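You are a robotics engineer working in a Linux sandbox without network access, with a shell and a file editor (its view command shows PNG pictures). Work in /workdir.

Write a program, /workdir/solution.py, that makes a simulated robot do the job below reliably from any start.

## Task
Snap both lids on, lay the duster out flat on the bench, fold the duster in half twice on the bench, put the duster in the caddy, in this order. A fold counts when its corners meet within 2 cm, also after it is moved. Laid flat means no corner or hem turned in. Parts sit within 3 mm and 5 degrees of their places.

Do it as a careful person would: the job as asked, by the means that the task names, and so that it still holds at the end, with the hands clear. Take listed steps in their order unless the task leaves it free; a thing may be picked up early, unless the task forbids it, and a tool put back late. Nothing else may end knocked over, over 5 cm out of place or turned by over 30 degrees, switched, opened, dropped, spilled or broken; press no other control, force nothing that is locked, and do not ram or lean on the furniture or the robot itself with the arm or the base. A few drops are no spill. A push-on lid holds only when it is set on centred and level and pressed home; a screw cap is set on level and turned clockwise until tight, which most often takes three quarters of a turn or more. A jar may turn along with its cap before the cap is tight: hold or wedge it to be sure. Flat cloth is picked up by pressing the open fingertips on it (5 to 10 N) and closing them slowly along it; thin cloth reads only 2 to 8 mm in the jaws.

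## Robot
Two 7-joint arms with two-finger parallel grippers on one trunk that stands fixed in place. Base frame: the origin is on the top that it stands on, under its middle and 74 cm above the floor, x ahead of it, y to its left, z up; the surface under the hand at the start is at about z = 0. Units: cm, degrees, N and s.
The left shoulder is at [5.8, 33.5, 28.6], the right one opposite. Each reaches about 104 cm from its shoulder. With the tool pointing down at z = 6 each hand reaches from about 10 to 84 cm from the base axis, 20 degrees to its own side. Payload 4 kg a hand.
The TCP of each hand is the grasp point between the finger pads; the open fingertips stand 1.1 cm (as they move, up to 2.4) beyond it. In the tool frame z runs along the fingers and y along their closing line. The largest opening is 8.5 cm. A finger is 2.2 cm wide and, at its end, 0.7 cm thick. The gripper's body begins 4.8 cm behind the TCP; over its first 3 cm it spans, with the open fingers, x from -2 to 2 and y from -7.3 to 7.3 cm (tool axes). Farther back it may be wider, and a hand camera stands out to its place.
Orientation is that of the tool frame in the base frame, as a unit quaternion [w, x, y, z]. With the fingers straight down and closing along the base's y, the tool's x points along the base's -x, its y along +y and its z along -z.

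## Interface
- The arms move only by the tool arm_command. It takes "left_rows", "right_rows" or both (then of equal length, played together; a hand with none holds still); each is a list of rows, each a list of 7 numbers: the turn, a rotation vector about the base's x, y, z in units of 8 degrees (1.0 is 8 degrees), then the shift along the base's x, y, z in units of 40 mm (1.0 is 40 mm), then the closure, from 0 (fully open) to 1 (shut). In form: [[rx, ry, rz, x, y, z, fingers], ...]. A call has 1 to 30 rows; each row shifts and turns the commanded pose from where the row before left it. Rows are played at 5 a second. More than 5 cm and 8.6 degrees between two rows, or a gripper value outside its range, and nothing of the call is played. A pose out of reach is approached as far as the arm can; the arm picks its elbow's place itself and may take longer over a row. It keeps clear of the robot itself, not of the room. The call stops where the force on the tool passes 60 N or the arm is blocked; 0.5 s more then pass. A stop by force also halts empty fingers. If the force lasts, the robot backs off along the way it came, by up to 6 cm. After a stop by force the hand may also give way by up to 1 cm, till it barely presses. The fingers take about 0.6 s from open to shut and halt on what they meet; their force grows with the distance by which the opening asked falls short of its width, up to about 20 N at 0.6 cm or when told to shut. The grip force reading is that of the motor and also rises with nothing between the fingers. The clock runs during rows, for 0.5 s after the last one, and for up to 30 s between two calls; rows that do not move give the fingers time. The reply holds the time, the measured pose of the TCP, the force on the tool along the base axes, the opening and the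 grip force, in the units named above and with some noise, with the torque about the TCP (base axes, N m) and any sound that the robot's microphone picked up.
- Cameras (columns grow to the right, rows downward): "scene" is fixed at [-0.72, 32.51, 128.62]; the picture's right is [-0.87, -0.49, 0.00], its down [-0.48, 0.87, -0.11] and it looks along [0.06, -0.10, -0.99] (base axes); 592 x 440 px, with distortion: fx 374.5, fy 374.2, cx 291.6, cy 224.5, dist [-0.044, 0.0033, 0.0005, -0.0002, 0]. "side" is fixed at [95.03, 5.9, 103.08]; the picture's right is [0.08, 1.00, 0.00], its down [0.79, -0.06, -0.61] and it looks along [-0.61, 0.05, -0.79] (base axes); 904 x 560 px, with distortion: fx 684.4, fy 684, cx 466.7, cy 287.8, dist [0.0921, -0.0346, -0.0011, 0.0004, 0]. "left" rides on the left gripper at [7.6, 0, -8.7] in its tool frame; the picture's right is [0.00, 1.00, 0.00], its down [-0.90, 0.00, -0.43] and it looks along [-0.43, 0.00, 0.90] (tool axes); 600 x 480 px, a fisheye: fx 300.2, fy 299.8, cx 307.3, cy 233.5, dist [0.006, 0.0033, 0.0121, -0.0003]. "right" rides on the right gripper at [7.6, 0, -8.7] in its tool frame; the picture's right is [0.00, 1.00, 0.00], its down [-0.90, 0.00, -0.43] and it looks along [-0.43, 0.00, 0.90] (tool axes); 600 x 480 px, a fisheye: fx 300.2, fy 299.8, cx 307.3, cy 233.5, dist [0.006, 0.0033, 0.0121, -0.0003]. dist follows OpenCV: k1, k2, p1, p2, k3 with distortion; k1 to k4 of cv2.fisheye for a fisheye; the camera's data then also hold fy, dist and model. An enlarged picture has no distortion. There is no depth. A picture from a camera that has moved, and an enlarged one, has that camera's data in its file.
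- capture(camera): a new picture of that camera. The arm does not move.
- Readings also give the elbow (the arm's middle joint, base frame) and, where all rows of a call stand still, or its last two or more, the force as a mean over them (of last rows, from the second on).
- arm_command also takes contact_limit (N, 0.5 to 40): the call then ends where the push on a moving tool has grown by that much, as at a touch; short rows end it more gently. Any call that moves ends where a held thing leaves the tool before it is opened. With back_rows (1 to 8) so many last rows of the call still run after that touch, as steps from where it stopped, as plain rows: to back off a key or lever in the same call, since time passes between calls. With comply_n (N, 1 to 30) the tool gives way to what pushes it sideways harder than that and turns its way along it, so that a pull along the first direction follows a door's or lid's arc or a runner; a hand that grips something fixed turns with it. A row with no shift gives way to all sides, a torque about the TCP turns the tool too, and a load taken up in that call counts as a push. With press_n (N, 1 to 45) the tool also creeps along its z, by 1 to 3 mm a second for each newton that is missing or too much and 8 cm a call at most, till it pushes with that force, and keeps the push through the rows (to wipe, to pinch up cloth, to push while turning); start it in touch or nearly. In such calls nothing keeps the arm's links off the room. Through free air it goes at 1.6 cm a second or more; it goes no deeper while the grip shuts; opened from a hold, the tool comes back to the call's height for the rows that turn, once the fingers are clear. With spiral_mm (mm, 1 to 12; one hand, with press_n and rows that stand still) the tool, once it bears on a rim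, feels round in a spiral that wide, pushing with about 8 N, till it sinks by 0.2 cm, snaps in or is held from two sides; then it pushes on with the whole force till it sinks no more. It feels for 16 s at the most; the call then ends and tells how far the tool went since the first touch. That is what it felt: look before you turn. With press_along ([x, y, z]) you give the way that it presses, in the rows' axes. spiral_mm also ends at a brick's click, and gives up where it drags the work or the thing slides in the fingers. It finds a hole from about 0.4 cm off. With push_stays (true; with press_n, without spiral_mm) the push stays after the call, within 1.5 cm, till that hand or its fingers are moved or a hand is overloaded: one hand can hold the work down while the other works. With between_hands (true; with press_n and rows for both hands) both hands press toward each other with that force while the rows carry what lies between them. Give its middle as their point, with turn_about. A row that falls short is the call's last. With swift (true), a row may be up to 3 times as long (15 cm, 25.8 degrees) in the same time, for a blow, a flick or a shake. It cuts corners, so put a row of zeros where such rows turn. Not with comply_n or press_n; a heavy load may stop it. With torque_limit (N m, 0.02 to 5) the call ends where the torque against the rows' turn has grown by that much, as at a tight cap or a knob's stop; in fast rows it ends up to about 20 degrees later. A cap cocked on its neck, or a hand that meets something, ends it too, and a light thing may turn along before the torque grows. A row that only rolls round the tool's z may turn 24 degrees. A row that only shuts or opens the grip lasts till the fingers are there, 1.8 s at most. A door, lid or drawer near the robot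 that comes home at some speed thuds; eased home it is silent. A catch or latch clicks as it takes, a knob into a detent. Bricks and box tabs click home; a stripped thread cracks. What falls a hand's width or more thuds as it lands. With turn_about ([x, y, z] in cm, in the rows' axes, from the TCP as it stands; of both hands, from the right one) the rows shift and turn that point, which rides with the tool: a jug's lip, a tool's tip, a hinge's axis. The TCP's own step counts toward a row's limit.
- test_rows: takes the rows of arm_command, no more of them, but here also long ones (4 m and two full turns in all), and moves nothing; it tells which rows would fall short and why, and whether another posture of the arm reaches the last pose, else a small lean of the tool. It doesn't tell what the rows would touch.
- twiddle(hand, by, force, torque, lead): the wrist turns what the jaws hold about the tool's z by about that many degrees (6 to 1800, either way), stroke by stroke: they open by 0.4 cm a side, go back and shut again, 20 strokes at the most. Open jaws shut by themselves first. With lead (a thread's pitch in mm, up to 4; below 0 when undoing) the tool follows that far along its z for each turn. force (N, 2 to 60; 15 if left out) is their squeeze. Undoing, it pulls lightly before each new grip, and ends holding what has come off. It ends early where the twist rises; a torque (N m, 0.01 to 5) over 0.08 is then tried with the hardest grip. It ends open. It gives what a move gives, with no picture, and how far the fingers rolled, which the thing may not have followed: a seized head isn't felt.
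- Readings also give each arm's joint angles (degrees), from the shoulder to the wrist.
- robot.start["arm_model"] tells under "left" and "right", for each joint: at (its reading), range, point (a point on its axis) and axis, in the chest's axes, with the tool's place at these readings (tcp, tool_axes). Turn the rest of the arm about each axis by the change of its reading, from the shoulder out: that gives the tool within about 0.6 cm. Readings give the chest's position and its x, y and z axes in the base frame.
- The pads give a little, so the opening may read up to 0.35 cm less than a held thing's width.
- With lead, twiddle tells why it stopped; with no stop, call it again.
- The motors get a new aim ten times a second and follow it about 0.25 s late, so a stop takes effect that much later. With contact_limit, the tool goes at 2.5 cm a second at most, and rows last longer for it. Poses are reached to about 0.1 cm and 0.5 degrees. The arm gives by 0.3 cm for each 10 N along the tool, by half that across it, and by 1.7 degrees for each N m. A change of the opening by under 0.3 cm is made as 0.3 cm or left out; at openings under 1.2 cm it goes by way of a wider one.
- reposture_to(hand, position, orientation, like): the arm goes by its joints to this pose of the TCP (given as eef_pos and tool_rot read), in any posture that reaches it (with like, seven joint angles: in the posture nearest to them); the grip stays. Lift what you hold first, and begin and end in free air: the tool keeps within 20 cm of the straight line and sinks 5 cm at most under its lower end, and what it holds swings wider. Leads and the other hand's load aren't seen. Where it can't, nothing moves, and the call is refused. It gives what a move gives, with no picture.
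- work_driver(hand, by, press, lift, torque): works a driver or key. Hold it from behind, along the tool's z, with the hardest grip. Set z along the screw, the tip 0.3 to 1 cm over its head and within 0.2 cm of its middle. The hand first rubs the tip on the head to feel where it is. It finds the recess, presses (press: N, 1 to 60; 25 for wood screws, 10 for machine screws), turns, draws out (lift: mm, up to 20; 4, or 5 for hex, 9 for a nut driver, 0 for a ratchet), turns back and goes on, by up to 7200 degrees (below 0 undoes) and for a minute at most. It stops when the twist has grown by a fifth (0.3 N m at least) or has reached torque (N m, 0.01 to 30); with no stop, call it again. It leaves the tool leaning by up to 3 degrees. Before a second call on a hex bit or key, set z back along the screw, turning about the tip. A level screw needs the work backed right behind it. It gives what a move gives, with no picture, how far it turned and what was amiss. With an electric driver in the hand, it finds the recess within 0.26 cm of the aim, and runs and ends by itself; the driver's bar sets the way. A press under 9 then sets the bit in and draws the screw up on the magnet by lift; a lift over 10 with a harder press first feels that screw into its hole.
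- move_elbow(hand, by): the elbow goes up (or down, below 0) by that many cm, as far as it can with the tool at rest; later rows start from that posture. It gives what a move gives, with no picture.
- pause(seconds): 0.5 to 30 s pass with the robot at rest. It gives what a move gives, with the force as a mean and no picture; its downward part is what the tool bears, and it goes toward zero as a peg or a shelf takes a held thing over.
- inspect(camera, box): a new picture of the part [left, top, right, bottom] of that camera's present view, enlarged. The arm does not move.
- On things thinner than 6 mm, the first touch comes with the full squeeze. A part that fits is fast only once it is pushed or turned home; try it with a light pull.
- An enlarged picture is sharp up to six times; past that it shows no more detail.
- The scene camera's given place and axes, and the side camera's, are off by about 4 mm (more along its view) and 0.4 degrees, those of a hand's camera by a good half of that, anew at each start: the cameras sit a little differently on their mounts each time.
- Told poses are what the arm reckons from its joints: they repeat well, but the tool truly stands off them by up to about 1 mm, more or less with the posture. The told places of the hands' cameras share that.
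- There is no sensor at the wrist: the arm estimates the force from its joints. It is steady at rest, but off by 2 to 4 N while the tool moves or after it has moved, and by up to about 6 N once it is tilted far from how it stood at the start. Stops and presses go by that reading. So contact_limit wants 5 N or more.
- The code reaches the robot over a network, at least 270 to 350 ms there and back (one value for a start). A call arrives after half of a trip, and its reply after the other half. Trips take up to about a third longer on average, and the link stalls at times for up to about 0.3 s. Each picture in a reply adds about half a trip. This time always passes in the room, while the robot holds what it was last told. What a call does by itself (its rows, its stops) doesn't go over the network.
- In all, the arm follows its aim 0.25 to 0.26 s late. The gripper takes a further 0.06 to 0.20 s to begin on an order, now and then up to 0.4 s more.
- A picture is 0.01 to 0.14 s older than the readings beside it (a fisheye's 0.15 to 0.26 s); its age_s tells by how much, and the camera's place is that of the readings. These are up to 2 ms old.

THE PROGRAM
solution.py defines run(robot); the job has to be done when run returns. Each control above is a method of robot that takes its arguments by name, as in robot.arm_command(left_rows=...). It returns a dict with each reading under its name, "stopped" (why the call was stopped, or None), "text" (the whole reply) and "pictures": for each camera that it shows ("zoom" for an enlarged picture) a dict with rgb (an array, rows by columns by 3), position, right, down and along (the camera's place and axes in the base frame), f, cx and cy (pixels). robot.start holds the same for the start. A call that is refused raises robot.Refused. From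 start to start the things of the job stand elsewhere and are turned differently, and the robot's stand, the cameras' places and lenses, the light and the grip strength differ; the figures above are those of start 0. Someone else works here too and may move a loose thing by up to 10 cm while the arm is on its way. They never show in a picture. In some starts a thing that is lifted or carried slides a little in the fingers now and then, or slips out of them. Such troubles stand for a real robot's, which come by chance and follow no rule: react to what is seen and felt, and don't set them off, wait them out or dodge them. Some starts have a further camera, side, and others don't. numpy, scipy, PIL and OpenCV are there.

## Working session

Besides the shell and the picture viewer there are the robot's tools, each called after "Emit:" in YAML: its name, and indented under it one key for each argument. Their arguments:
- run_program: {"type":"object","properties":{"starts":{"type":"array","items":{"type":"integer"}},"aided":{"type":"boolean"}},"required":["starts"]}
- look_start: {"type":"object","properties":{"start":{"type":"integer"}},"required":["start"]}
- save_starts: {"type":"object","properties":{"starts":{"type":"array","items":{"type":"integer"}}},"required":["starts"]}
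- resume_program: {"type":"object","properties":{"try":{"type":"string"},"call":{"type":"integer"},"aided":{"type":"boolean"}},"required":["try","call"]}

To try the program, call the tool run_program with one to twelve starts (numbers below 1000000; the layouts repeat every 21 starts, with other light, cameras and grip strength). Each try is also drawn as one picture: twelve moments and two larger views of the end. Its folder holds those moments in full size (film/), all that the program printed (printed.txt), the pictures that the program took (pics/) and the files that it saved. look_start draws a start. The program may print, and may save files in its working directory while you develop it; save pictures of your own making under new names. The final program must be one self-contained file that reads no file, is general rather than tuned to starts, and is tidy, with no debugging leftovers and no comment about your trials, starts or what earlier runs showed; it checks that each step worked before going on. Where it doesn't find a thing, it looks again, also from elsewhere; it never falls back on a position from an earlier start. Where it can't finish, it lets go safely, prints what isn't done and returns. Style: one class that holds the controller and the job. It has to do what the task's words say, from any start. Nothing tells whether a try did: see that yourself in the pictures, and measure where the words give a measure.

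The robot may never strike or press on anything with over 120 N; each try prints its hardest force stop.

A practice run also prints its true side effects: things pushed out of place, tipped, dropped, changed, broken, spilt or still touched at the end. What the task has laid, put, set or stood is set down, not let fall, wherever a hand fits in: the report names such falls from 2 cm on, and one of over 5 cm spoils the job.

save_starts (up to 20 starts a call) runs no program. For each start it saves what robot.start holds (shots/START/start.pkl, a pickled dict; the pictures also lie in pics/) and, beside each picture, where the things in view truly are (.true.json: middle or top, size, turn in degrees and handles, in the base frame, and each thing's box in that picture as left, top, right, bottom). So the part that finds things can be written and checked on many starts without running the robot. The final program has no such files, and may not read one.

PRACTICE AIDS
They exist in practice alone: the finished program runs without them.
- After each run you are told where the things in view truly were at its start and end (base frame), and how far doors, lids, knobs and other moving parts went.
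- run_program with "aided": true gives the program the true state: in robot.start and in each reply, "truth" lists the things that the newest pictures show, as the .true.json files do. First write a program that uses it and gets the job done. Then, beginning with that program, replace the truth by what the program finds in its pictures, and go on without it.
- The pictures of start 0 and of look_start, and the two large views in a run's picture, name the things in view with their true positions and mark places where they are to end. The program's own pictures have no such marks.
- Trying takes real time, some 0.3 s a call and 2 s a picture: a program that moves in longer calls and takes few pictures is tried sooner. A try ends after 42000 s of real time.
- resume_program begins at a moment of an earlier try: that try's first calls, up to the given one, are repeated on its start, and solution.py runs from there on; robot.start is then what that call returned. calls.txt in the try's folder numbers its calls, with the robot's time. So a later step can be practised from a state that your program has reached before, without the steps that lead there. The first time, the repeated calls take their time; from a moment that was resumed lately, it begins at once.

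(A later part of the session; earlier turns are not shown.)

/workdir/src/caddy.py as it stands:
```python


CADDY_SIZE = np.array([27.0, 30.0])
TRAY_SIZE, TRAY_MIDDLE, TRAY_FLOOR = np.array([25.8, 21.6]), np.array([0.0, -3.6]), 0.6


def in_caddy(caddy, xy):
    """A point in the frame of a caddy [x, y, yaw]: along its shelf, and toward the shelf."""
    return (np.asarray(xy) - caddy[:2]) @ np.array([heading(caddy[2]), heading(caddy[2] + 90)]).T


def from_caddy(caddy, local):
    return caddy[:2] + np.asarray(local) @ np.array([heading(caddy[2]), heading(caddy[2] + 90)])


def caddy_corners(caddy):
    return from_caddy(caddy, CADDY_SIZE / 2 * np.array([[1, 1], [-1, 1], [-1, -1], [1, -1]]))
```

```bash
cd /workdir; ls; cat mk.sh; wc -l src/*.py; cat src/head.py src/motion.py
```

```text
__pycache__
an1.py
base.py
e1.py
e2.py
e3.py
fake.py
fl.sh
ld.py
lg.sh
mk.sh
mont.py
off1.py
pics
runs
shots
solution.py
src
start0
summ.py
t.py
t2.py
v
vw.py
#!/bin/bash
cd /workdir/src; cat head.py shape.py caddy.py motion.py dev.py "$@" > ../solution.py; python3 -m py_compile ../solution.py; date
   17 src/caddy.py
  389 src/cloth.py
   83 src/dev.py
  134 src/head.py
  180 src/motion.py
  167 src/shape.py
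   23 src/y1.py
   50 src/y2.py
   48 src/y3.py
 1091 total
"""Two-armed job: snap both tin lids on, spread the duster, fold it twice and put it in the caddy.

Units are cm, degrees and N; places are in the robot's base frame.
"""
import itertools

import cv2
import numpy as np
from scipy import ndimage, optimize
from scipy.spatial.transform import Rotation

HANDS = ('left', 'right')
SIGN = {'left': 1, 'right': -1}
TOOL_DOWN = Rotation.from_matrix(np.diag([-1.0, 1.0, -1.0]))
UPPER_ARM, FOREARM, HAND_LENGTH = 42.1, 31.4, 30.95
SHOULDER_AHEAD, SHOULDER_ASIDE = 6.0, 33.0
WRIST_GAP = 18.3
FULL_OPENING = 8.53
# Balls that enclose a hand: toward its camera, along the closing line, behind the TCP, radius.
HAND_BALLS = np.array([[7.6, 0, 9.5, 2.3], [-4.7, 0, 10, 2.6], [0, 5.3, 6, 2.0], [0, -5.3, 6, 2.0],
                       [5.5, 2.5, 18, 3.0], [5.5, -2.5, 18, 3.0], [0, 0, HAND_LENGTH, 7.5]])


def unit(vector):
    return np.asarray(vector, float) / max(np.linalg.norm(vector), 1e-9)


def heading(degrees):
    return np.array([np.cos(np.radians(degrees)), np.sin(np.radians(degrees))])


def bearing(vector):
    return np.degrees(np.arctan2(vector[1], vector[0]))


def wrap(degrees, period=360.0):
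    return (degrees + period / 2) % period - period / 2


def left_of(vector):
    return np.array([-vector[1], vector[0]])


def distance(a, b):
    return float(np.linalg.norm(np.subtract(a, b)))


def tip_depth(opening):
    """How far the fingertips stand beyond the TCP at this opening."""
    return np.sqrt(5.715 ** 2 - (opening / 2 - 0.6) ** 2) - 3.305


def tool_rotation(yaw, lean):
    """Fingers down, turned by yaw; lean (degrees, a level vector) tips the wrist that way."""
    tip = Rotation.from_rotvec([-lean[1], lean[0], 0.0], degrees=True)
    return tip * Rotation.from_euler('z', yaw, degrees=True) * TOOL_DOWN


def up_of(lean):
    """A hand's axis, from the fingertips toward the wrist, at a lean or at each of many."""
    lean = np.radians(lean)
    tilt = np.linalg.norm(lean, axis=-1, keepdims=True)
    return np.concatenate([lean * np.sinc(tilt / np.pi), np.cos(tilt)], -1)


def wrist_of(aim):
    return aim[..., :3] + HAND_LENGTH * up_of(aim[..., 4:6])


def tilt_of(aim):
    return aim[4:6] @ heading(aim[3])


def tip_aims(xy, height, yaw, opening, tilts, pitches):
    """Aims that hold the fingertips at a place, tilted about their closing line and pitched along it."""
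    lean = np.outer(tilts, heading(yaw)) + np.outer(pitches, heading(yaw + 90))
    up, depth = up_of(lean), tip_depth(opening)
    heel = 1.1 * np.abs(np.sin(np.radians(tilts))) + (0.75 + opening / 2) * np.abs(np.sin(np.radians(pitches)))
    return np.column_stack([xy + up[:, :2] * (depth - 0.5), height + depth * up[:, 2] + heel,
                            np.full(len(lean), yaw), lean, np.full(len(lean), opening)])


def least_y(aims):
    """How far toward -y a hand's bulk stands at each of these aims."""
    yaw, up = np.radians(aims[:, 3:4]), up_of(aims[:, 4:6])
    camera, closing, behind, radius = HAND_BALLS.T
    return (aims[:, 1:2] - np.sin(yaw) * camera + np.cos(yaw) * closing + up[:, 1:2] * behind - radius).min(1)


def row_between(aim, goal):
    turn = tool_rotation(goal[3], goal[4:6]) * tool_rotation(aim[3], aim[4:6]).inv()
    row = [*(turn.as_rotvec(degrees=True) / 8), *((goal[:3] - aim[:3]) / 4), np.clip(1 - goal[6] / FULL_OPENING, 0, 1)]
    return [float(value) for value in row]


def project(picture, points):
    """Pixels at which points of the base frame show in a picture."""
    offset = np.asarray(points, float) - picture['position']
    x, y, z = offset @ picture['right'], offset @ picture['down'], offset @ picture['along']
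    k = picture.get('dist')
    if picture.get('model') == 'fisheye':
        radius = np.hypot(x, y) + 1e-12
        angle = np.arctan2(radius, z)
        scale = angle * np.polyval([k[3], k[2], k[1], k[0], 1.0], angle ** 2) / radius
        u, v = x * scale, y * scale
    else:
        u, v = x / np.maximum(z, 1e-3), y / np.maximum(z, 1e-3)
        if k is not None:
            r2 = np.minimum(u * u + v * v, 2.0)
            scale = np.polyval([k[4], k[1], k[0], 1.0], r2)
            u, v = (u * scale + 2 * k[2] * u * v + k[3] * (r2 + 2 * u * u),
                    v * scale + k[2] * (r2 + 2 * v * v) + 2 * k[3] * u * v)
    return np.stack([picture['cx'] + picture['f'] * u, picture['cy'] + picture.get('fy', picture['f']) * v], -1)


def sample(picture, points):
    """Colours of a picture at a grid of points, and which of the points it shows."""
    pixels = project(picture, points).astype(np.float32)
    rows, columns = picture['rgb'].shape[:2]
    shown = (pixels[..., 0] > 1) & (pixels[..., 0] < columns - 2) & (pixels[..., 1] > 1) & (pixels[..., 1] < rows - 2)
    colours = cv2.remap(picture['rgb'].astype(np.float32), pixels[..., 0], pixels[..., 1], cv2.INTER_LINEAR)
    return colours, shown


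def yellowness(colours):
    logs = np.log(colours + 4.0)
    return 2 * logs[..., 1] - logs[..., 0] - logs[..., 2]


def top_view(picture, low, high, height, step):
    """The picture redrawn from above on the level plane at this height; rows run along x."""
    x, y = np.meshgrid(np.arange(low[0], high[0], step), np.arange(low[1], high[1], step), indexing='ij')
    return sample(picture, np.stack([x, y, np.full_like(x, height)], -1))


class Job:
    """The controller of both arms, and the job that it does with them.

    A hand's aim is [x, y, z, yaw, lean_x, lean_y, opening]. Yaw is kept unwrapped so that the
    wrist never turns through its stop.
    """

    def __init__(self, robot):
        self.robot = robot
        self.reading = robot.start
        self.shoulder, self.aim = {}, {}
        chest = np.array(robot.start['chest position'])
        for hand in HANDS:
            self.shoulder[hand] = chest + [SHOULDER_AHEAD, SIGN[hand] * SHOULDER_ASIDE, 0.0]
            opening = self.opening(hand)
            self.aim[hand] = np.array([0, 0, 0, 0, 0, 0, 0.0 if opening < 1.5 else min(opening, FULL_OPENING)])
            self.resync(hand)
        self.wall = -np.inf
        self.front_edge = self.caddy = None
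        self.heard = ''

    # ------------------------------------------------------------------ readings

    def position(self, hand):
        return np.array(self.reading[hand + '_eef_pos'], float)

    def opening(self, hand):
        return self.reading[hand + '_gripper_width']

    def force(self, hand):
        return np.array(self.reading[hand + '_contact_force'], float)

    def azimuth(self, hand, point):
        return bearing(np.asarray(point[:2]) - self.shoulder[hand][:2])

    def resync(self, hand):
        """Take the measured pose as the hand's aim."""
        w, x, y, z = self.reading[hand + '_tool_rot']
        rotation = Rotation.from_quat([x, y, z, w])
        up = -rotation.apply([0, 0, 1])
        lean = unit(up[:2]) * np.degrees(np.arccos(np.clip(up[2], -1, 1)))
        yaw = (tool_rotation(0, lean).inv() * rotation).as_rotvec(degrees=True)[2]
        roll = self.reading[hand + '_joint angles'][6] * -SIGN[hand]
        about = self.azimuth(hand, self.position(hand)) + roll - 180
        self.aim[hand][:6] = [*self.position(hand), about + wrap(-yaw - about), *lean]

    # ------------------------------------------------------------------ reach

    def in_reach(self, hand, aims, margin=0.0):
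        """Which of these aims keep the elbow and the wrist's bend in range, and the hand off the wall."""
        wrist = wrist_of(aims) - self.shoulder[hand]
        span, level = np.linalg.norm(wrist, axis=1), np.linalg.norm(wrist[:, :2], axis=1)
        bend = np.arccos(np.clip((span ** 2 + FOREARM ** 2 - UPPER_ARM ** 2) / (2 * span * FOREARM), -1, 1))
        rise = np.arcsin(wrist[:, 2] / span) - bend
        forearm = np.column_stack([wrist[:, :2] * (np.cos(rise) / level)[:, None], np.sin(rise)])
        kink = np.degrees(np.arccos(np.clip(-(forearm * up_of(aims[:, 4:6])).sum(1), -1, 1)))
        return ((span > 24.9 + margin) & (span < 72.6 - margin) & (level > 14) & (kink < 113 - margin)
                & (least_y(aims) > self.wall))

    def pose(self, hand, xy, z, yaw=None, opening=None, lean=(0.0, 0.0)):
        """An aim at this place, which departs from the given lean only as far as reach demands."""
        aim = self.aim[hand]
        aim = np.array([*xy[:2], z, aim[3] if yaw is None else yaw, *lean, aim[6] if opening is None else opening])
        extra = np.stack(np.meshgrid(*[np.arange(-44, 45, 2.0)] * 2), -1).reshape(-1, 2)
        aims = np.tile(aim, (len(extra), 1))
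        aims[:, 4:6] += extra
        reached = self.in_reach(hand, aims)
        return aims[reached][np.argmin(np.linalg.norm(extra[reached], axis=1))] if reached.any() else aim

    def yaw_for(self, hand, xy, yaw, period=360.0, prefer=-180.0):
        """The turn equal to yaw (within the period) that is nearest a chosen point of the wrist's range."""
        middle = self.azimuth(hand, xy) + prefer
        return middle + wrap(yaw - middle, period)

    def tip_poses(self, places, height, opening, tilts=None, pitch=(0.0, 0.0), stiffness=None):
        """Aims that put fingertips at places {hand: (xy, yaw)} with the wrists apart, and their cost; or None.

        The hands keep as near as they can to tilts, one for each, and to pitch, a level vector.
        The pitch gives way only where it has a stiffness, which weighs it against the tilt.
        """
        gives = [0] if stiffness is None else [0, -3, 3, -6, 6, -10, 10, -15, 15, -21, 21, -28, 28]
        tilt, give = (grid.ravel() for grid in np.meshgrid(np.arange(-36, 37, 2.0), gives))
        aims, costs = [], []
        for hand, (xy, yaw) in places.items():
            choices = tip_aims(xy, height, yaw, opening, tilt, heading(yaw + 90) @ pitch + give)
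            reached = self.in_reach(hand, choices, 0.3)
            if abs(yaw - self.azimuth(hand, xy) + 180) > 168 or not reached.any():
                return None
            aims.append(choices[reached])
            costs.append(((tilt - (tilts[hand] if tilts else 0.0)) ** 2 + (stiffness or 0.0) * give ** 2)[reached])
        cost = costs[0]
        if len(places) == 2:
            gaps = np.linalg.norm(wrist_of(aims[0])[:, None] - wrist_of(aims[1])[None], axis=2)
            cost = np.where(gaps > WRIST_GAP, costs[0][:, None] + costs[1][None], np.inf)
        if np.isinf(cost.min()):
            return None
        best = np.unravel_index(np.argmin(cost), cost.shape)
        return {**{hand: choices[index] for hand, choices, index in zip(places, aims, best)}, 'cost': np.sqrt(cost.min())}

    # ------------------------------------------------------------------ motion

    def paths(self, legs, step, turn_step):
        """Each hand's aims, one a row, through waypoints; a leg may give its own step or rows."""
        hands = [hand for hand in HANDS if any(hand in leg for leg in legs)]
        paths = {hand: [self.aim[hand]] for hand in hands}
        for leg in legs:
            count = leg.get('rows', 1)
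            for hand in hands:
                change = leg.get(hand, paths[hand][-1]) - paths[hand][-1]
                turn = abs(change[3]) + np.linalg.norm(change[4:6])
                count = max(count, np.linalg.norm(change[:3]) / leg.get('step', step), turn / turn_step)
            for hand in hands:
                last = paths[hand][-1]
                paths[hand] += list(np.linspace(last, leg.get(hand, last), int(np.ceil(count - 1e-6)) + 1)[1:])
        return paths

    def can_move(self, *legs):
        """Whether the robot finds every one of these waypoints in reach."""
        paths = self.paths([{hand: leg[hand] for hand in HANDS if hand in leg} for leg in legs], 40.0, 70.0)
        rows = {hand + '_rows': [row_between(*pair) for pair in zip(path, path[1:])][:30] for hand, path in paths.items()}
        text = self.robot.test_rows(**rows)['text']
        if 'every row is in reach' not in text: self.note('TEST', text[:300])  #DEV
        return 'every row is in reach' in text

    def move(self, *legs, step=4.5, **options):
        """Go through waypoints, each of which gives hands their next aim. True if the hands got there."""
        paths = self.paths(legs, step, 8.2)
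        self.heard = ''
        for first in range(0, len(next(iter(paths.values()))) - 1, 30):
            parts = {hand: path[first:first + 31] for hand, path in paths.items()}
            rows = {hand + '_rows': [row_between(*pair) for pair in zip(part, part[1:])] for hand, part in parts.items()}
            self.reading = self.robot.arm_command(**rows, **options)
            self.heard += ' '.join(line for line in self.reading['text'].splitlines() if line.startswith('heard'))
            self.aim.update({hand: part[-1].copy() for hand, part in parts.items()})
            self.trace(paths, options)  #DEV
            short = any(distance(self.aim[hand][:3], self.position(hand)) > 1.5 for hand in parts)
            if self.reading['stopped'] or short:
                for hand in parts:
                    self.resync(hand)
                return False
        return True

    def straighten(self, hand):
        """Bring an arm whose elbow has swung aside back to its upright posture."""
        if abs(self.reading[hand + '_joint angles'][2]) < 45:
            return
        aim = self.park(hand)
        aim[3] = self.yaw_for(hand, aim[:2], aim[3], 360.0)
        sense, azimuth = -SIGN[hand], self.azimuth(hand, aim[:2])
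        x, y, z, w = tool_rotation(aim[3], aim[4:6]).as_quat()
        like = [sense * azimuth, 20.0, 0.0, 90.0, 0.0, 70.0, sense * (aim[3] - azimuth + 180)]
        try:
            self.reading = self.robot.reposture_to(hand=hand, position=aim[:3].tolist(), orientation=[w, x, y, z], like=like)
        except self.robot.Refused as error:
            self.note('REPOSTURE refused', error)  #DEV
            return
        self.note('REPOSTURE', hand, self.reading[hand + '_joint angles'], self.reading['text'][:200])  #DEV
        self.resync(hand)

    def shifted(self, hand, x=0.0, y=0.0, z=0.0, opening=None):
        aim = self.aim[hand] + [x, y, z, 0, 0, 0, 0]
        if opening is not None:
            aim[6] = opening
        return aim

    def picture(self, camera):
        reply = self.robot.capture(camera=camera)
        self.truth = reply.get('truth', self.truth)  #DEV
        return reply['pictures'][camera]

    def enlarged(self, camera, view, points):
        """An enlarged picture of the part of a camera's view that holds these points."""
        pixels = project(view, points)
        rows, columns = view['rgb'].shape[:2]
        low, high = np.maximum(pixels.min(0), 0), np.minimum(pixels.max(0), [columns - 1, rows - 1])
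        reply = self.robot.inspect(camera=camera, box=[int(value) for value in (*low, *high)])
        self.truth = reply.get('truth', self.truth)  #DEV
        return reply['pictures']['zoom']
```

```bash
cd /workdir; cat src/cloth.py
```

```text
    # ------------------------------------------------------------------ handling cloth

    def park(self, hand):
        """An aim that keeps a hand out of the way and out of the other's view."""
        xy = self.shoulder[hand][:2] + ([34.0, 12.0] if hand == 'left' else [32.0, 12.0])
        return self.pose(hand, xy, 26.0, self.yaw_for(hand, xy, self.aim[hand][3]), FULL_OPENING)

    def raised(self, height=15.0):
        """A leg that takes both hands straight up to at least this height."""
        return {hand: self.pose(hand, aim[:2], max(height, aim[2]), lean=aim[4:6]) for hand, aim in self.aim.items()}

    def see_cloth(self, near, height=0.2):
        """The duster's outline, seen from above by the left hand."""
        for hand in HANDS:
            self.straighten(hand)
        for attempt in range(5):
            spot = np.array([np.clip(near[0], 30, 44) + 0.5, np.clip(near[1], -18, 45)])
            yaw = self.yaw_for('left', spot, 180)
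            right = self.park('right') if spot[1] > 4 else self.aside()
            self.move(self.raised(), {'right': right, 'left': self.pose('left', spot, 35 + 2 * attempt, yaw, FULL_OPENING)}, {'rows': 2})
            view = self.picture('left')
            mask, whole = cloth_mask(view, height)
            if mask is None:
                near = np.array([38.0, (40.0, -18.0, 10.0, 25.0, 10.0)[attempt]])
                continue
            outline = outline_of(mask)
            self.seen = view
            if whole or attempt == 4:
                return outline
            near = (outline.min(0) + outline.max(0)) / 2
        raise RuntimeError('the duster was not found')

    def aside(self):
        """An aim that takes the right hand far out, off the caddy."""
        xy = self.shoulder['right'][:2] + [56.0, 0.0]
        return self.pose('right', xy, 30.0, self.yaw_for('right', xy, self.aim['right'][3]), FULL_OPENING)

    def holds(self, hand):
        return self.opening(hand) > 0.06

    def press(self, hands, force):
        """Lower the fingertips the last bit, till each hand bears on what is under it with about this force."""
        rest = {hand: self.force(hand)[2] for hand in hands}
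        for _ in range(6):
            legs = {}
            for hand in hands:
                miss = force - (self.force(hand)[2] - rest[hand])
                if abs(miss) > 2.0:
                    legs[hand] = self.shifted(hand, z=-(0.4 if miss > force - 1.5 else np.clip(miss / 24, -0.5, 0.35)))
            if not legs:
                break
            self.move(legs)

    def sweeps(self, hands, openings, front):
        """Legs that set the fingers to these openings along the bench; only the one toward front moves."""
        legs = []
        for opening in openings:
            legs.append({})
            for hand in hands:
                was = self.aim[hand][6]
                rise = (tip_depth(opening) - tip_depth(was)) * up_of(self.aim[hand][4:6])
                legs[-1][hand] = self.shifted(hand, *(rise + [*(front * (opening - was) / 2), 0.0]), opening)
        return legs

    def above(self, aims, height=13.0):
        return {hand: self.pose(hand, aims[hand][:2], height, aims[hand][3], aims[hand][6], aims[hand][4:6])
                for hand in HANDS if hand in aims}

    def pinch(self, plan, force=7.5, step=0.7):
        """Press the open fingertips on the cloth, gather it slowly, ease off, shut and lift a little."""
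        low, hands = plan['low'], list(plan['yaws'])
        idle = {hand: self.park(hand) for hand in HANDS if hand not in hands}
        if not self.move({**idle, **self.above(low, 20.0)}, self.above(low, 9.0), {**low, 'step': 3.0}):
            return False
        self.press(hands, force)
        self.lag(None, plan)  #DEV
        opening = self.aim[hands[0]][6]
        legs = self.sweeps(hands, np.linspace(opening, GATHERED, int(np.ceil((opening - GATHERED) / step)) + 1)[1:], plan['front'])
        self.move(*legs, {'rows': 2})
        self.lag('gathered', plan)  #DEV
        eased = {hand: self.shifted(hand, z=0.2 + force / 30) for hand in hands}
        shut = {hand: np.array([*eased[hand][:6], 0.0]) for hand in hands}
        self.move(eased, eased, eased, shut, shut, shut)
        self.lag('shut', plan)  #DEV
        self.move({**{hand: self.shifted(hand, z=2.0) for hand in hands}, 'step': 1.0})
        self.du('pinched'); self.note('PINCH', {h: (int(np.linalg.norm(self.aim[h][4:6])), self.opening(h), self.reading[h + '_grip_force']) for h in hands})  #DEV
        return True

    def release(self, hands, front, opening):
        """Open fingers that rest on the cloth, which smooths their pinch out, and rise."""
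        legs = self.sweeps(hands, np.arange(GATHERED, opening + 0.8, 0.6), front)
        self.move(*legs, {**{hand: legs[-1][hand] + [0, 0, 3, 0, 0, 0, 0] for hand in hands}, 'step': 1.5})

    def put_back(self, plan):
        """Lower fingers that have just pinched onto the bench again, and let go."""
        hands = list(plan['yaws'])
        self.move({**{hand: self.shifted(hand, z=-2.35) for hand in hands}, 'step': 1.0})
        self.release(hands, plan['front'], plan['opening'])
        self.move(self.raised())

    def draw_off(self, way):
        """Let go of a fold: loosen the fingers and draw them off it."""
        self.move({**{hand: self.shifted(hand, z=0.5, opening=1.8) for hand in HANDS}, 'rows': 3})
        self.move({**{hand: self.shifted(hand, *(2.5 * way), 2.5) for hand in HANDS}, 'step': 1.0})

    def track(self, plan, stages, span):
        """Legs that take a plan's hands, a span apart, through stages; or None if one is out of reach.

        A stage gives the point between the fingertips, the share of the turn done, the height,
        the pitch and the length of a row.
        """
        legs = []
        for middle, done, height, pitch, step in stages:
            line = heading(plan['line'] + plan['turn'] * done)
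            places = {hand: (middle + SIGN[hand] * span / 2 * line, yaw + plan['swing'] * done) for hand, yaw in plan['yaws'].items()}
            aims = self.tip_poses(places, height, 0.0, plan['tilts'], pitch, 0.2 if height > 3 else 3.0)
            if aims is None:
                return None
            legs.append({**aims, 'step': step})
        return legs

    def laying(self, plan, span, end, way, hang, drag, floor, pitch=0.0):
        """Legs that draw hanging cloth down along a way, to end with the fingertips about end.

        The hands always go farther ahead than down, so the cloth stays taut and takes no pleat.
        """
        stages = ((5.0 + hang + drag, 2.7 + hang, 0.0, 3.0), (3.5 + (hang + drag) / 2, 1.2 + hang / 2, 0.6, 2.5),
                  (3.5, 1.2, 1.0, 2.5), (0.0, 0.0, 1.0, 1.2))
        return self.track(plan, [(end - back * way, 1.0, floor + height, pitch * share * way, step)
                                 for back, height, share, step in stages], span)

    def plan(self, spots, ridge, opening, front, final, lay, clearance=0.0):
        """A plan to pinch a ridge up at spots {hand: xy}, carry the cloth and lay it down; or None.

        In the air the line from the right hand to the left turns to the bearing final, and the
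        ridge into that line. lay holds the arguments of laying.
        """
        points = list(spots.values())
        span = distance(points[0], points[-1])
        line = bearing(spots['left'] - spots['right']) if span else ridge
        turn, twist = wrap(final - line, 360 if span else 180), wrap(ridge - line, 180)
        yaws = {}
        for hand, spot in spots.items():
            goal = lay['end'] + SIGN[hand] * span / 2 * heading(final)
            shift = (self.azimuth(hand, goal) - self.azimuth(hand, spot) - turn + twist) / 2
            yaws[hand] = self.yaw_for(hand, spot, line + twist + 90 * (1 + SIGN[hand]), 360 if 0 < span < 21 else 180, shift - 180)
        grounds = [self.ground(spot) for spot in points]
        arms = [np.linspace(self.shoulder[hand][:2], spot, 30) for hand, spot in spots.items()]
        gap = np.linalg.norm(arms[0][:, None] - arms[-1][None], axis=2).min()
        if None in grounds or gap < 0.3 * span:
            return None
        low = self.tip_poses({hand: (spots[hand], yaws[hand]) for hand in spots}, max(grounds) + 0.8, opening)
        if low is None:
            return None
        plan = {'low': low, 'yaws': yaws, 'tilts': {hand: tilt_of(low[hand]) for hand in spots}, 'line': line, 'turn': turn,
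                'swing': turn - twist, 'span': max(0.0, span - 0.3), 'opening': opening, 'front': front, 'lay': lay}
        plan['legs'] = self.laying(plan, plan['span'], **lay)
        start = np.mean(points, axis=0) - front * opening / 2
        over = lay['end'] - (5.0 + lay['hang'] + lay['drag']) * lay['way']
        top = lay['floor'] + 2.7 + lay['hang'] + clearance
        stages = ((0.0, 0.45), (0.0, 0.85), (0.2, 1.0), (0.45, 1.0), (0.72, 1.0), (1.0, 1.0))
        plan['lift'] = plan['legs'] and self.track(plan, [(start + (over - start) * done, done, top * risen, np.zeros(2), 3.0)
                                                          for done, risen in stages], plan['span'])
        if not plan['lift']:
            return None
        plan['cost'] = (low['cost'] + 0.5 * max(leg['cost'] for leg in plan['lift'] + plan['legs']) + plan['legs'][-1]['cost']
                        + 0.25 * abs(twist) + 30 * (1 - gap / span if span else 0))
        return plan

    def best_of(self, plans):
        """The cheapest of these plans that the robot finds in reach, or None."""
        for plan in sorted(filter(None, plans), key=lambda plan: plan['cost'])[:4]:
            if self.can_move(self.above(plan['low']), plan['low'], *plan['lift'], *plan['legs']):
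                self.note('PLAN cost', round(plan['cost']), 'line', round(plan['line']), 'turn', round(plan['turn']), 'swing', round(plan['swing']), 'span', round(plan['span'], 1), 'tilts', [round(t) for t in plan['tilts'].values()])  #DEV
                self.dump(self.seen, 'plan', [plan['low'][h][:2] for h in plan['yaws']], outline=self.outline)  #DEV
                return plan
        return None

    def carry(self, hands, legs):
        """Move with cloth in these hands. If one loses it or is stopped, lay it down and give False."""
        if self.move(*legs) and all(map(self.holds, hands)):
            return True
        holding = [hand for hand in hands if self.holds(hand)]
        self.note('SLIP', holding)  #DEV
        middle = np.array([38.0, self.work_y()])
        if len(holding) == 2:
            shift = middle - np.mean([self.aim[hand][:2] for hand in HANDS], axis=0)
            over = {hand: self.shifted(hand, *shift) for hand in HANDS}
            self.move(self.raised(22.0), self.above(over, 22.0), self.above(over, 4.0))
        elif holding:
            hand, other = holding[0], HANDS[holding[0] == 'left']
            along = np.array([0.0, SIGN[hand]])
            self.move(self.raised(20.0), {other: self.park(other)}, {hand: self.pose(hand, self.aim[hand][:2], 38.0)},
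                      {hand: self.pose(hand, middle - 12 * along, 38.0)}, {hand: self.pose(hand, middle + 14 * along, 3.6)})
        self.move({hand: self.shifted(hand, opening=PINCH) for hand in hands}, {'rows': 3})
        return False

    def pull_taut(self, plan):
        """Draw the hands apart till the cloth between them is taut; gives the span then."""
        line = heading(plan['line'] + plan['turn'])
        before = (self.position('left') - self.position('right'))[:2] @ line
        room = max(4.0, 38.0 - plan['span'])
        self.move({hand: self.shifted(hand, *(SIGN[hand] * room / 2 * line)) for hand in HANDS}, step=0.45, contact_limit=5)
        span = plan['span'] + (self.position('left') - self.position('right'))[:2] @ line - before
        self.note('SPAN', round(plan['span'], 1), round(span, 1), self.force('left'), self.force('right'))  #DEV
        return span - self.var['slack']

    # ------------------------------------------------------------------ spreading

    def work_y(self):
        """The middle, across the bench, of the free place on which the duster is laid."""
        return max(8.0, caddy_corners(self.caddy)[:, 1].max() + SIDE / 2 + 3.0)

    def ground(self, spot):
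        """The height of what lies under a spot, or None where fingers have no room."""
        along, across = np.abs(in_caddy(self.caddy, spot))
        if along > CADDY_SIZE[0] / 2 + 4.5 or across > CADDY_SIZE[1] / 2 + 4.5:
            return 0.0 if spot[0] < self.front_edge - 2.0 else None
        along, across = np.abs(in_caddy(self.caddy, spot) - TRAY_MIDDLE)
        return TRAY_FLOOR if along < TRAY_SIZE[0] / 2 - 4 and across < TRAY_SIZE[1] / 2 - 4 else None

    def drag_plan(self, outline, tip, caution, opening):
        """A plan to hang the duster from one tip and draw it out along the bench, so that a corner trails."""
        end = np.array([38.0, min(self.work_y() + 26, 50.0)])
        lay = {'end': end, 'way': heading(90), 'hang': 36.0, 'drag': 1.0, 'floor': 0.3}
        ridges = bearing(tip['inward']) + np.array([0, 45, 90, 135])
        spots = [pinch_spot(outline, tip['point'], ridge, opening, caution) for ridge in ridges]
        plans = [self.plan({'left': spot}, ridge, opening, np.zeros(2), ridge + turn, lay)
                 for spot, ridge in zip(spots, ridges) for turn in (0, 45)]
        return self.best_of(plans)

    def hang_plan(self, outline, ends, caution, opening):
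        """A plan to hang the duster from two points, between which its outline runs anticlockwise."""
        lay = {'end': np.array([self.front_edge - 6.0, self.work_y()]), 'way': heading(0), 'hang': SIDE - 4.5, 'drag': 1.0, 'floor': 0.25}
        line, plans = bearing(ends[1] - ends[0]), []
        for twist in (0, 45, -45, 90):
            spots = [pinch_spot(outline, point, line + twist, opening, caution) for point in ends]
            ridge = bearing(spots[1] - spots[0])
            front = heading(ridge - 90) * (twist == 0)
            if distance(*spots) > 12 + abs(twist) / 30:
                plans += [self.plan(dict(zip(HANDS, both)), ridge + twist, opening, front, 90.0, lay) for both in (spots, spots[::-1])]
        return self.best_of(plans)

    def draw_back(self, middle):
        """Slide the spread duster back from the bench's edge, with fingertips pressed on its near hem."""
        spots = {hand: middle + [-SIDE + PINCH + 4.5, SIGN[hand] * 11.5] for hand in HANDS}
        places = {hand: (spot - [7.0, 0.0], self.yaw_for(hand, spot, 0.0, 180)) for hand, spot in spots.items()}
        ends = self.tip_poses(places, 0.6, 0.0, stiffness=1.0)
        low = {hand: ends[hand] + [7.0, 0, 0, 0, 0, 0, 0] for hand in HANDS}
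        if self.move(self.raised(9.0), self.above(low, 9.0), {**low, 'step': 3.0}):
            self.press(HANDS, 5.0)
            slid = {hand: self.shifted(hand, x=-7.0) for hand in HANDS}
            self.move({**slid, 'step': 1.0}, {**{hand: slid[hand] + [0, 0, 2, 0, 0, 0, 0] for hand in HANDS}, 'step': 1.0})

    def lay_out(self, plan):
        """With the duster pinched by a plan: lift it, pull it taut and lay it down. Gives how it was laid, or None.

        Held by a whole hem, it is let go at the bench's edge, where that hem can drop open.
        """
        hands, lay, legs, by_hem = list(plan['yaws']), plan['lay'], plan['legs'], False
        if not self.carry(hands, plan['lift']):
            return None
        if len(hands) == 2:
            span = self.pull_taut(plan)
            by_hem = SIDE - 6.0 < span < SIDE - 1.0
            end = lay['end'] + [5.7 * by_hem, max(0.0, span / 2 - SIDE / 2)]
            lay = {**lay, 'end': end, 'drag': lay['drag'] + 4.0 * by_hem}
            legs = self.laying(plan, span, **lay) or legs
        self.du('hang')  #DEV
        if not self.carry(hands, legs):
            return None
        self.du('laid')  #DEV
        self.release(hands, lay['way'] * (len(hands) == 2), plan['opening'])
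        if by_hem:
            self.du('released')  #DEV
            self.draw_back(lay['end'])
        return {'way': lay['way'], 'hands': len(hands)}

    def spread(self, near):
        """Work the duster flat: hang it from ever better points of a hem, till it is held by two corners."""
        laid, misses, barren = None, 0, 0
        for attempt in range(self.var['tries']):
            self.outline = outline = self.see_cloth(near)
            corner, hem = flat_faults(outline)
            self.du('look'); self.note('SHAPE', attempt, 'area', round(area_of(outline)), 'faults', round(corner, 2), round(hem, 2), 'misses', misses, 't', self.reading['clock'])  #DEV
            if corner < self.var['corner'] and hem < self.var['hem']:
                self.dump(self.seen, 'flat', outline=outline)  #DEV
                return outline
            barren = 0 if area_of(outline) > 0.7 * SIDE ** 2 else barren + 1
            caution, opening = 0.6 * (misses % 3), PINCH
            plans = itertools.chain(
                (self.hang_plan(outline, ends, caution, opening) for ends in hold_points(outline, laid) if barren % 6 and misses < 3 or not barren and misses < 3),
                (self.drag_plan(outline, tip, caution, opening) for tip in drag_tips(outline, laid, misses)))
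            plan = next(filter(None, plans), None)
            if plan is None:
                raise RuntimeError('the duster lies out of reach')
            near = outline.mean(axis=0)
            pinched = self.pinch(plan)
            readings = [self.opening(hand) for hand in plan['yaws']]
            if not pinched or min(readings) < 0.15 or (max(readings) > self.var['thick'] and misses < 1):
                if pinched:
                    self.put_back(plan)
                misses += 1
                continue
            laid, misses = self.lay_out(plan), 0
            near = np.array([38.0, self.work_y() + 6 * (len(plan['yaws']) == 1)])
        raise RuntimeError('the duster is not spread out flat')

    # ------------------------------------------------------------------ folding and stowing

    def fold(self, outline, layers):
        """Lift the duster by its middle line, so that its halves meet, and lay it over. True if that was done.

        The first fold is laid aslant, where both hands can then come close together for the second.
        """
        quad = fit_quad(outline)
        middles = (quad + np.roll(quad, -1, 0)) / 2
        way, opening, floor, pitch = (heading(-58), 4.0, 0.3, 30.0) if layers == 1 else (heading(0), 8.0, 0.55, 35.0)
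        lay = {'end': np.array([36.0 + layers - 1, self.work_y()]) + 6.5 * way, 'way': way, 'hang': SIDE / 2 + 0.4 - opening / 2,
               'drag': 0.0, 'floor': floor, 'pitch': pitch}
        plans = []
        for left, right in zip(middles, np.roll(middles, 2, 0)):
            line = unit(left - right)
            if layers == 1 or distance(left, right) < 0.7 * SIDE:
                shift = left_of(line) * self.var['bias'][layers - 1]
                spots = {'left': left - (1.2 + 0.4 * layers) * line + shift, 'right': right + 1.6 * line + shift}
                plans.append(self.plan(spots, bearing(line), opening, np.zeros(2), bearing(way) + 90, lay))
        plan = self.best_of(plans)
        if plan is None or not self.pinch(plan, self.var['ff'], 0.4):
            return False
        self.halves(plan)  #DEV
        if min(map(self.opening, HANDS)) < (0.15, 0.36)[layers - 1]:
            self.put_back(plan)
            return False
        if not self.carry(HANDS, plan['lift'] + [{'rows': 3}]):
            return False
        self.gaps('hang', way)  #DEV
        if not self.carry(HANDS, plan['legs']):
            return False
        self.draw_off(way)
        self.gaps(f'fold{layers}', way)  #DEV
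        return True

    def stow_plans(self, outline):
        """Plans to take the folded duster beside its last crease and lay it square in the caddy's tray."""
        quad = fit_quad(outline)
        middle = quad.mean(axis=0)
        front = max((-left_of(unit(side)) for side in np.roll(quad, -1, 0) - quad), key=lambda normal: normal[0])
        line, opening, flap = left_of(front), 7.5, 1.3
        spots = {}
        for hand in HANDS:
            offsets = outline - middle - SIGN[hand] * 5.8 * line
            crease = (offsets[np.abs(offsets @ line) < 1.5] @ front).max()
            spots[hand] = middle + SIGN[hand] * 5.8 * line + (crease - flap - opening / 2) * front
        body = SIDE / 2 + 0.3 - opening - flap
        for square in np.arange(0, 360, 90) + self.caddy[2]:
            for askew, along, across in itertools.product(np.arange(-24, 25, 6), (0, -2.2, 2.2, -4, 4), (0, -1.2, 1.2, 2.4)):
                final = wrap(square + askew)
                room = TRAY_SIZE / 2 - (SIDE / 4 + 0.3) * np.abs(heading(askew)).sum()
                if not 0 < final < 125 or abs(along) > room[0] or abs(across) > room[1]:
                    continue
                way = heading(final - 90)
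                end = from_caddy(self.caddy, TRAY_MIDDLE + [along, across]) + (body - SIDE / 4) * way
                lay = {'end': end, 'way': way, 'hang': body, 'drag': -2.0, 'floor': TRAY_FLOOR + 0.7}
                plan = self.plan(spots, bearing(line), opening, front, final, lay, clearance=4.0)
                if plan and all(self.in_reach(hand, plan['legs'][-1][hand][None] + [*(way * opening / 2), -1, 0, 0, 0, 0])[0] for hand in HANDS):
                    plan['cost'] += 0.5 * abs(askew) + abs(along) + 3 * abs(across)
                    yield plan

    def stow(self, outline):
        """Carry the folded duster into the caddy. True if it was laid there."""
        plan = self.best_of(self.stow_plans(outline))
        if plan is None or not self.pinch(plan, 8.0, 0.6):
            return False
        self.gaps('pinch', plan['front'])  #DEV
        if min(map(self.opening, HANDS)) < 0.36:
            self.put_back(plan)
            return False
        if not self.carry(HANDS, plan['lift']):
            return False
        self.gaps('hang', plan['lay']['way'])  #DEV
        if not self.carry(HANDS, plan['legs']):
            return False
        self.press(HANDS, 5.0)
        self.gaps('laid', plan['lay']['way'])  #DEV
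        self.release(HANDS, plan['lay']['way'], plan['opening'])
        self.gaps('stow', plan['lay']['way'])  #DEV
        return True
```

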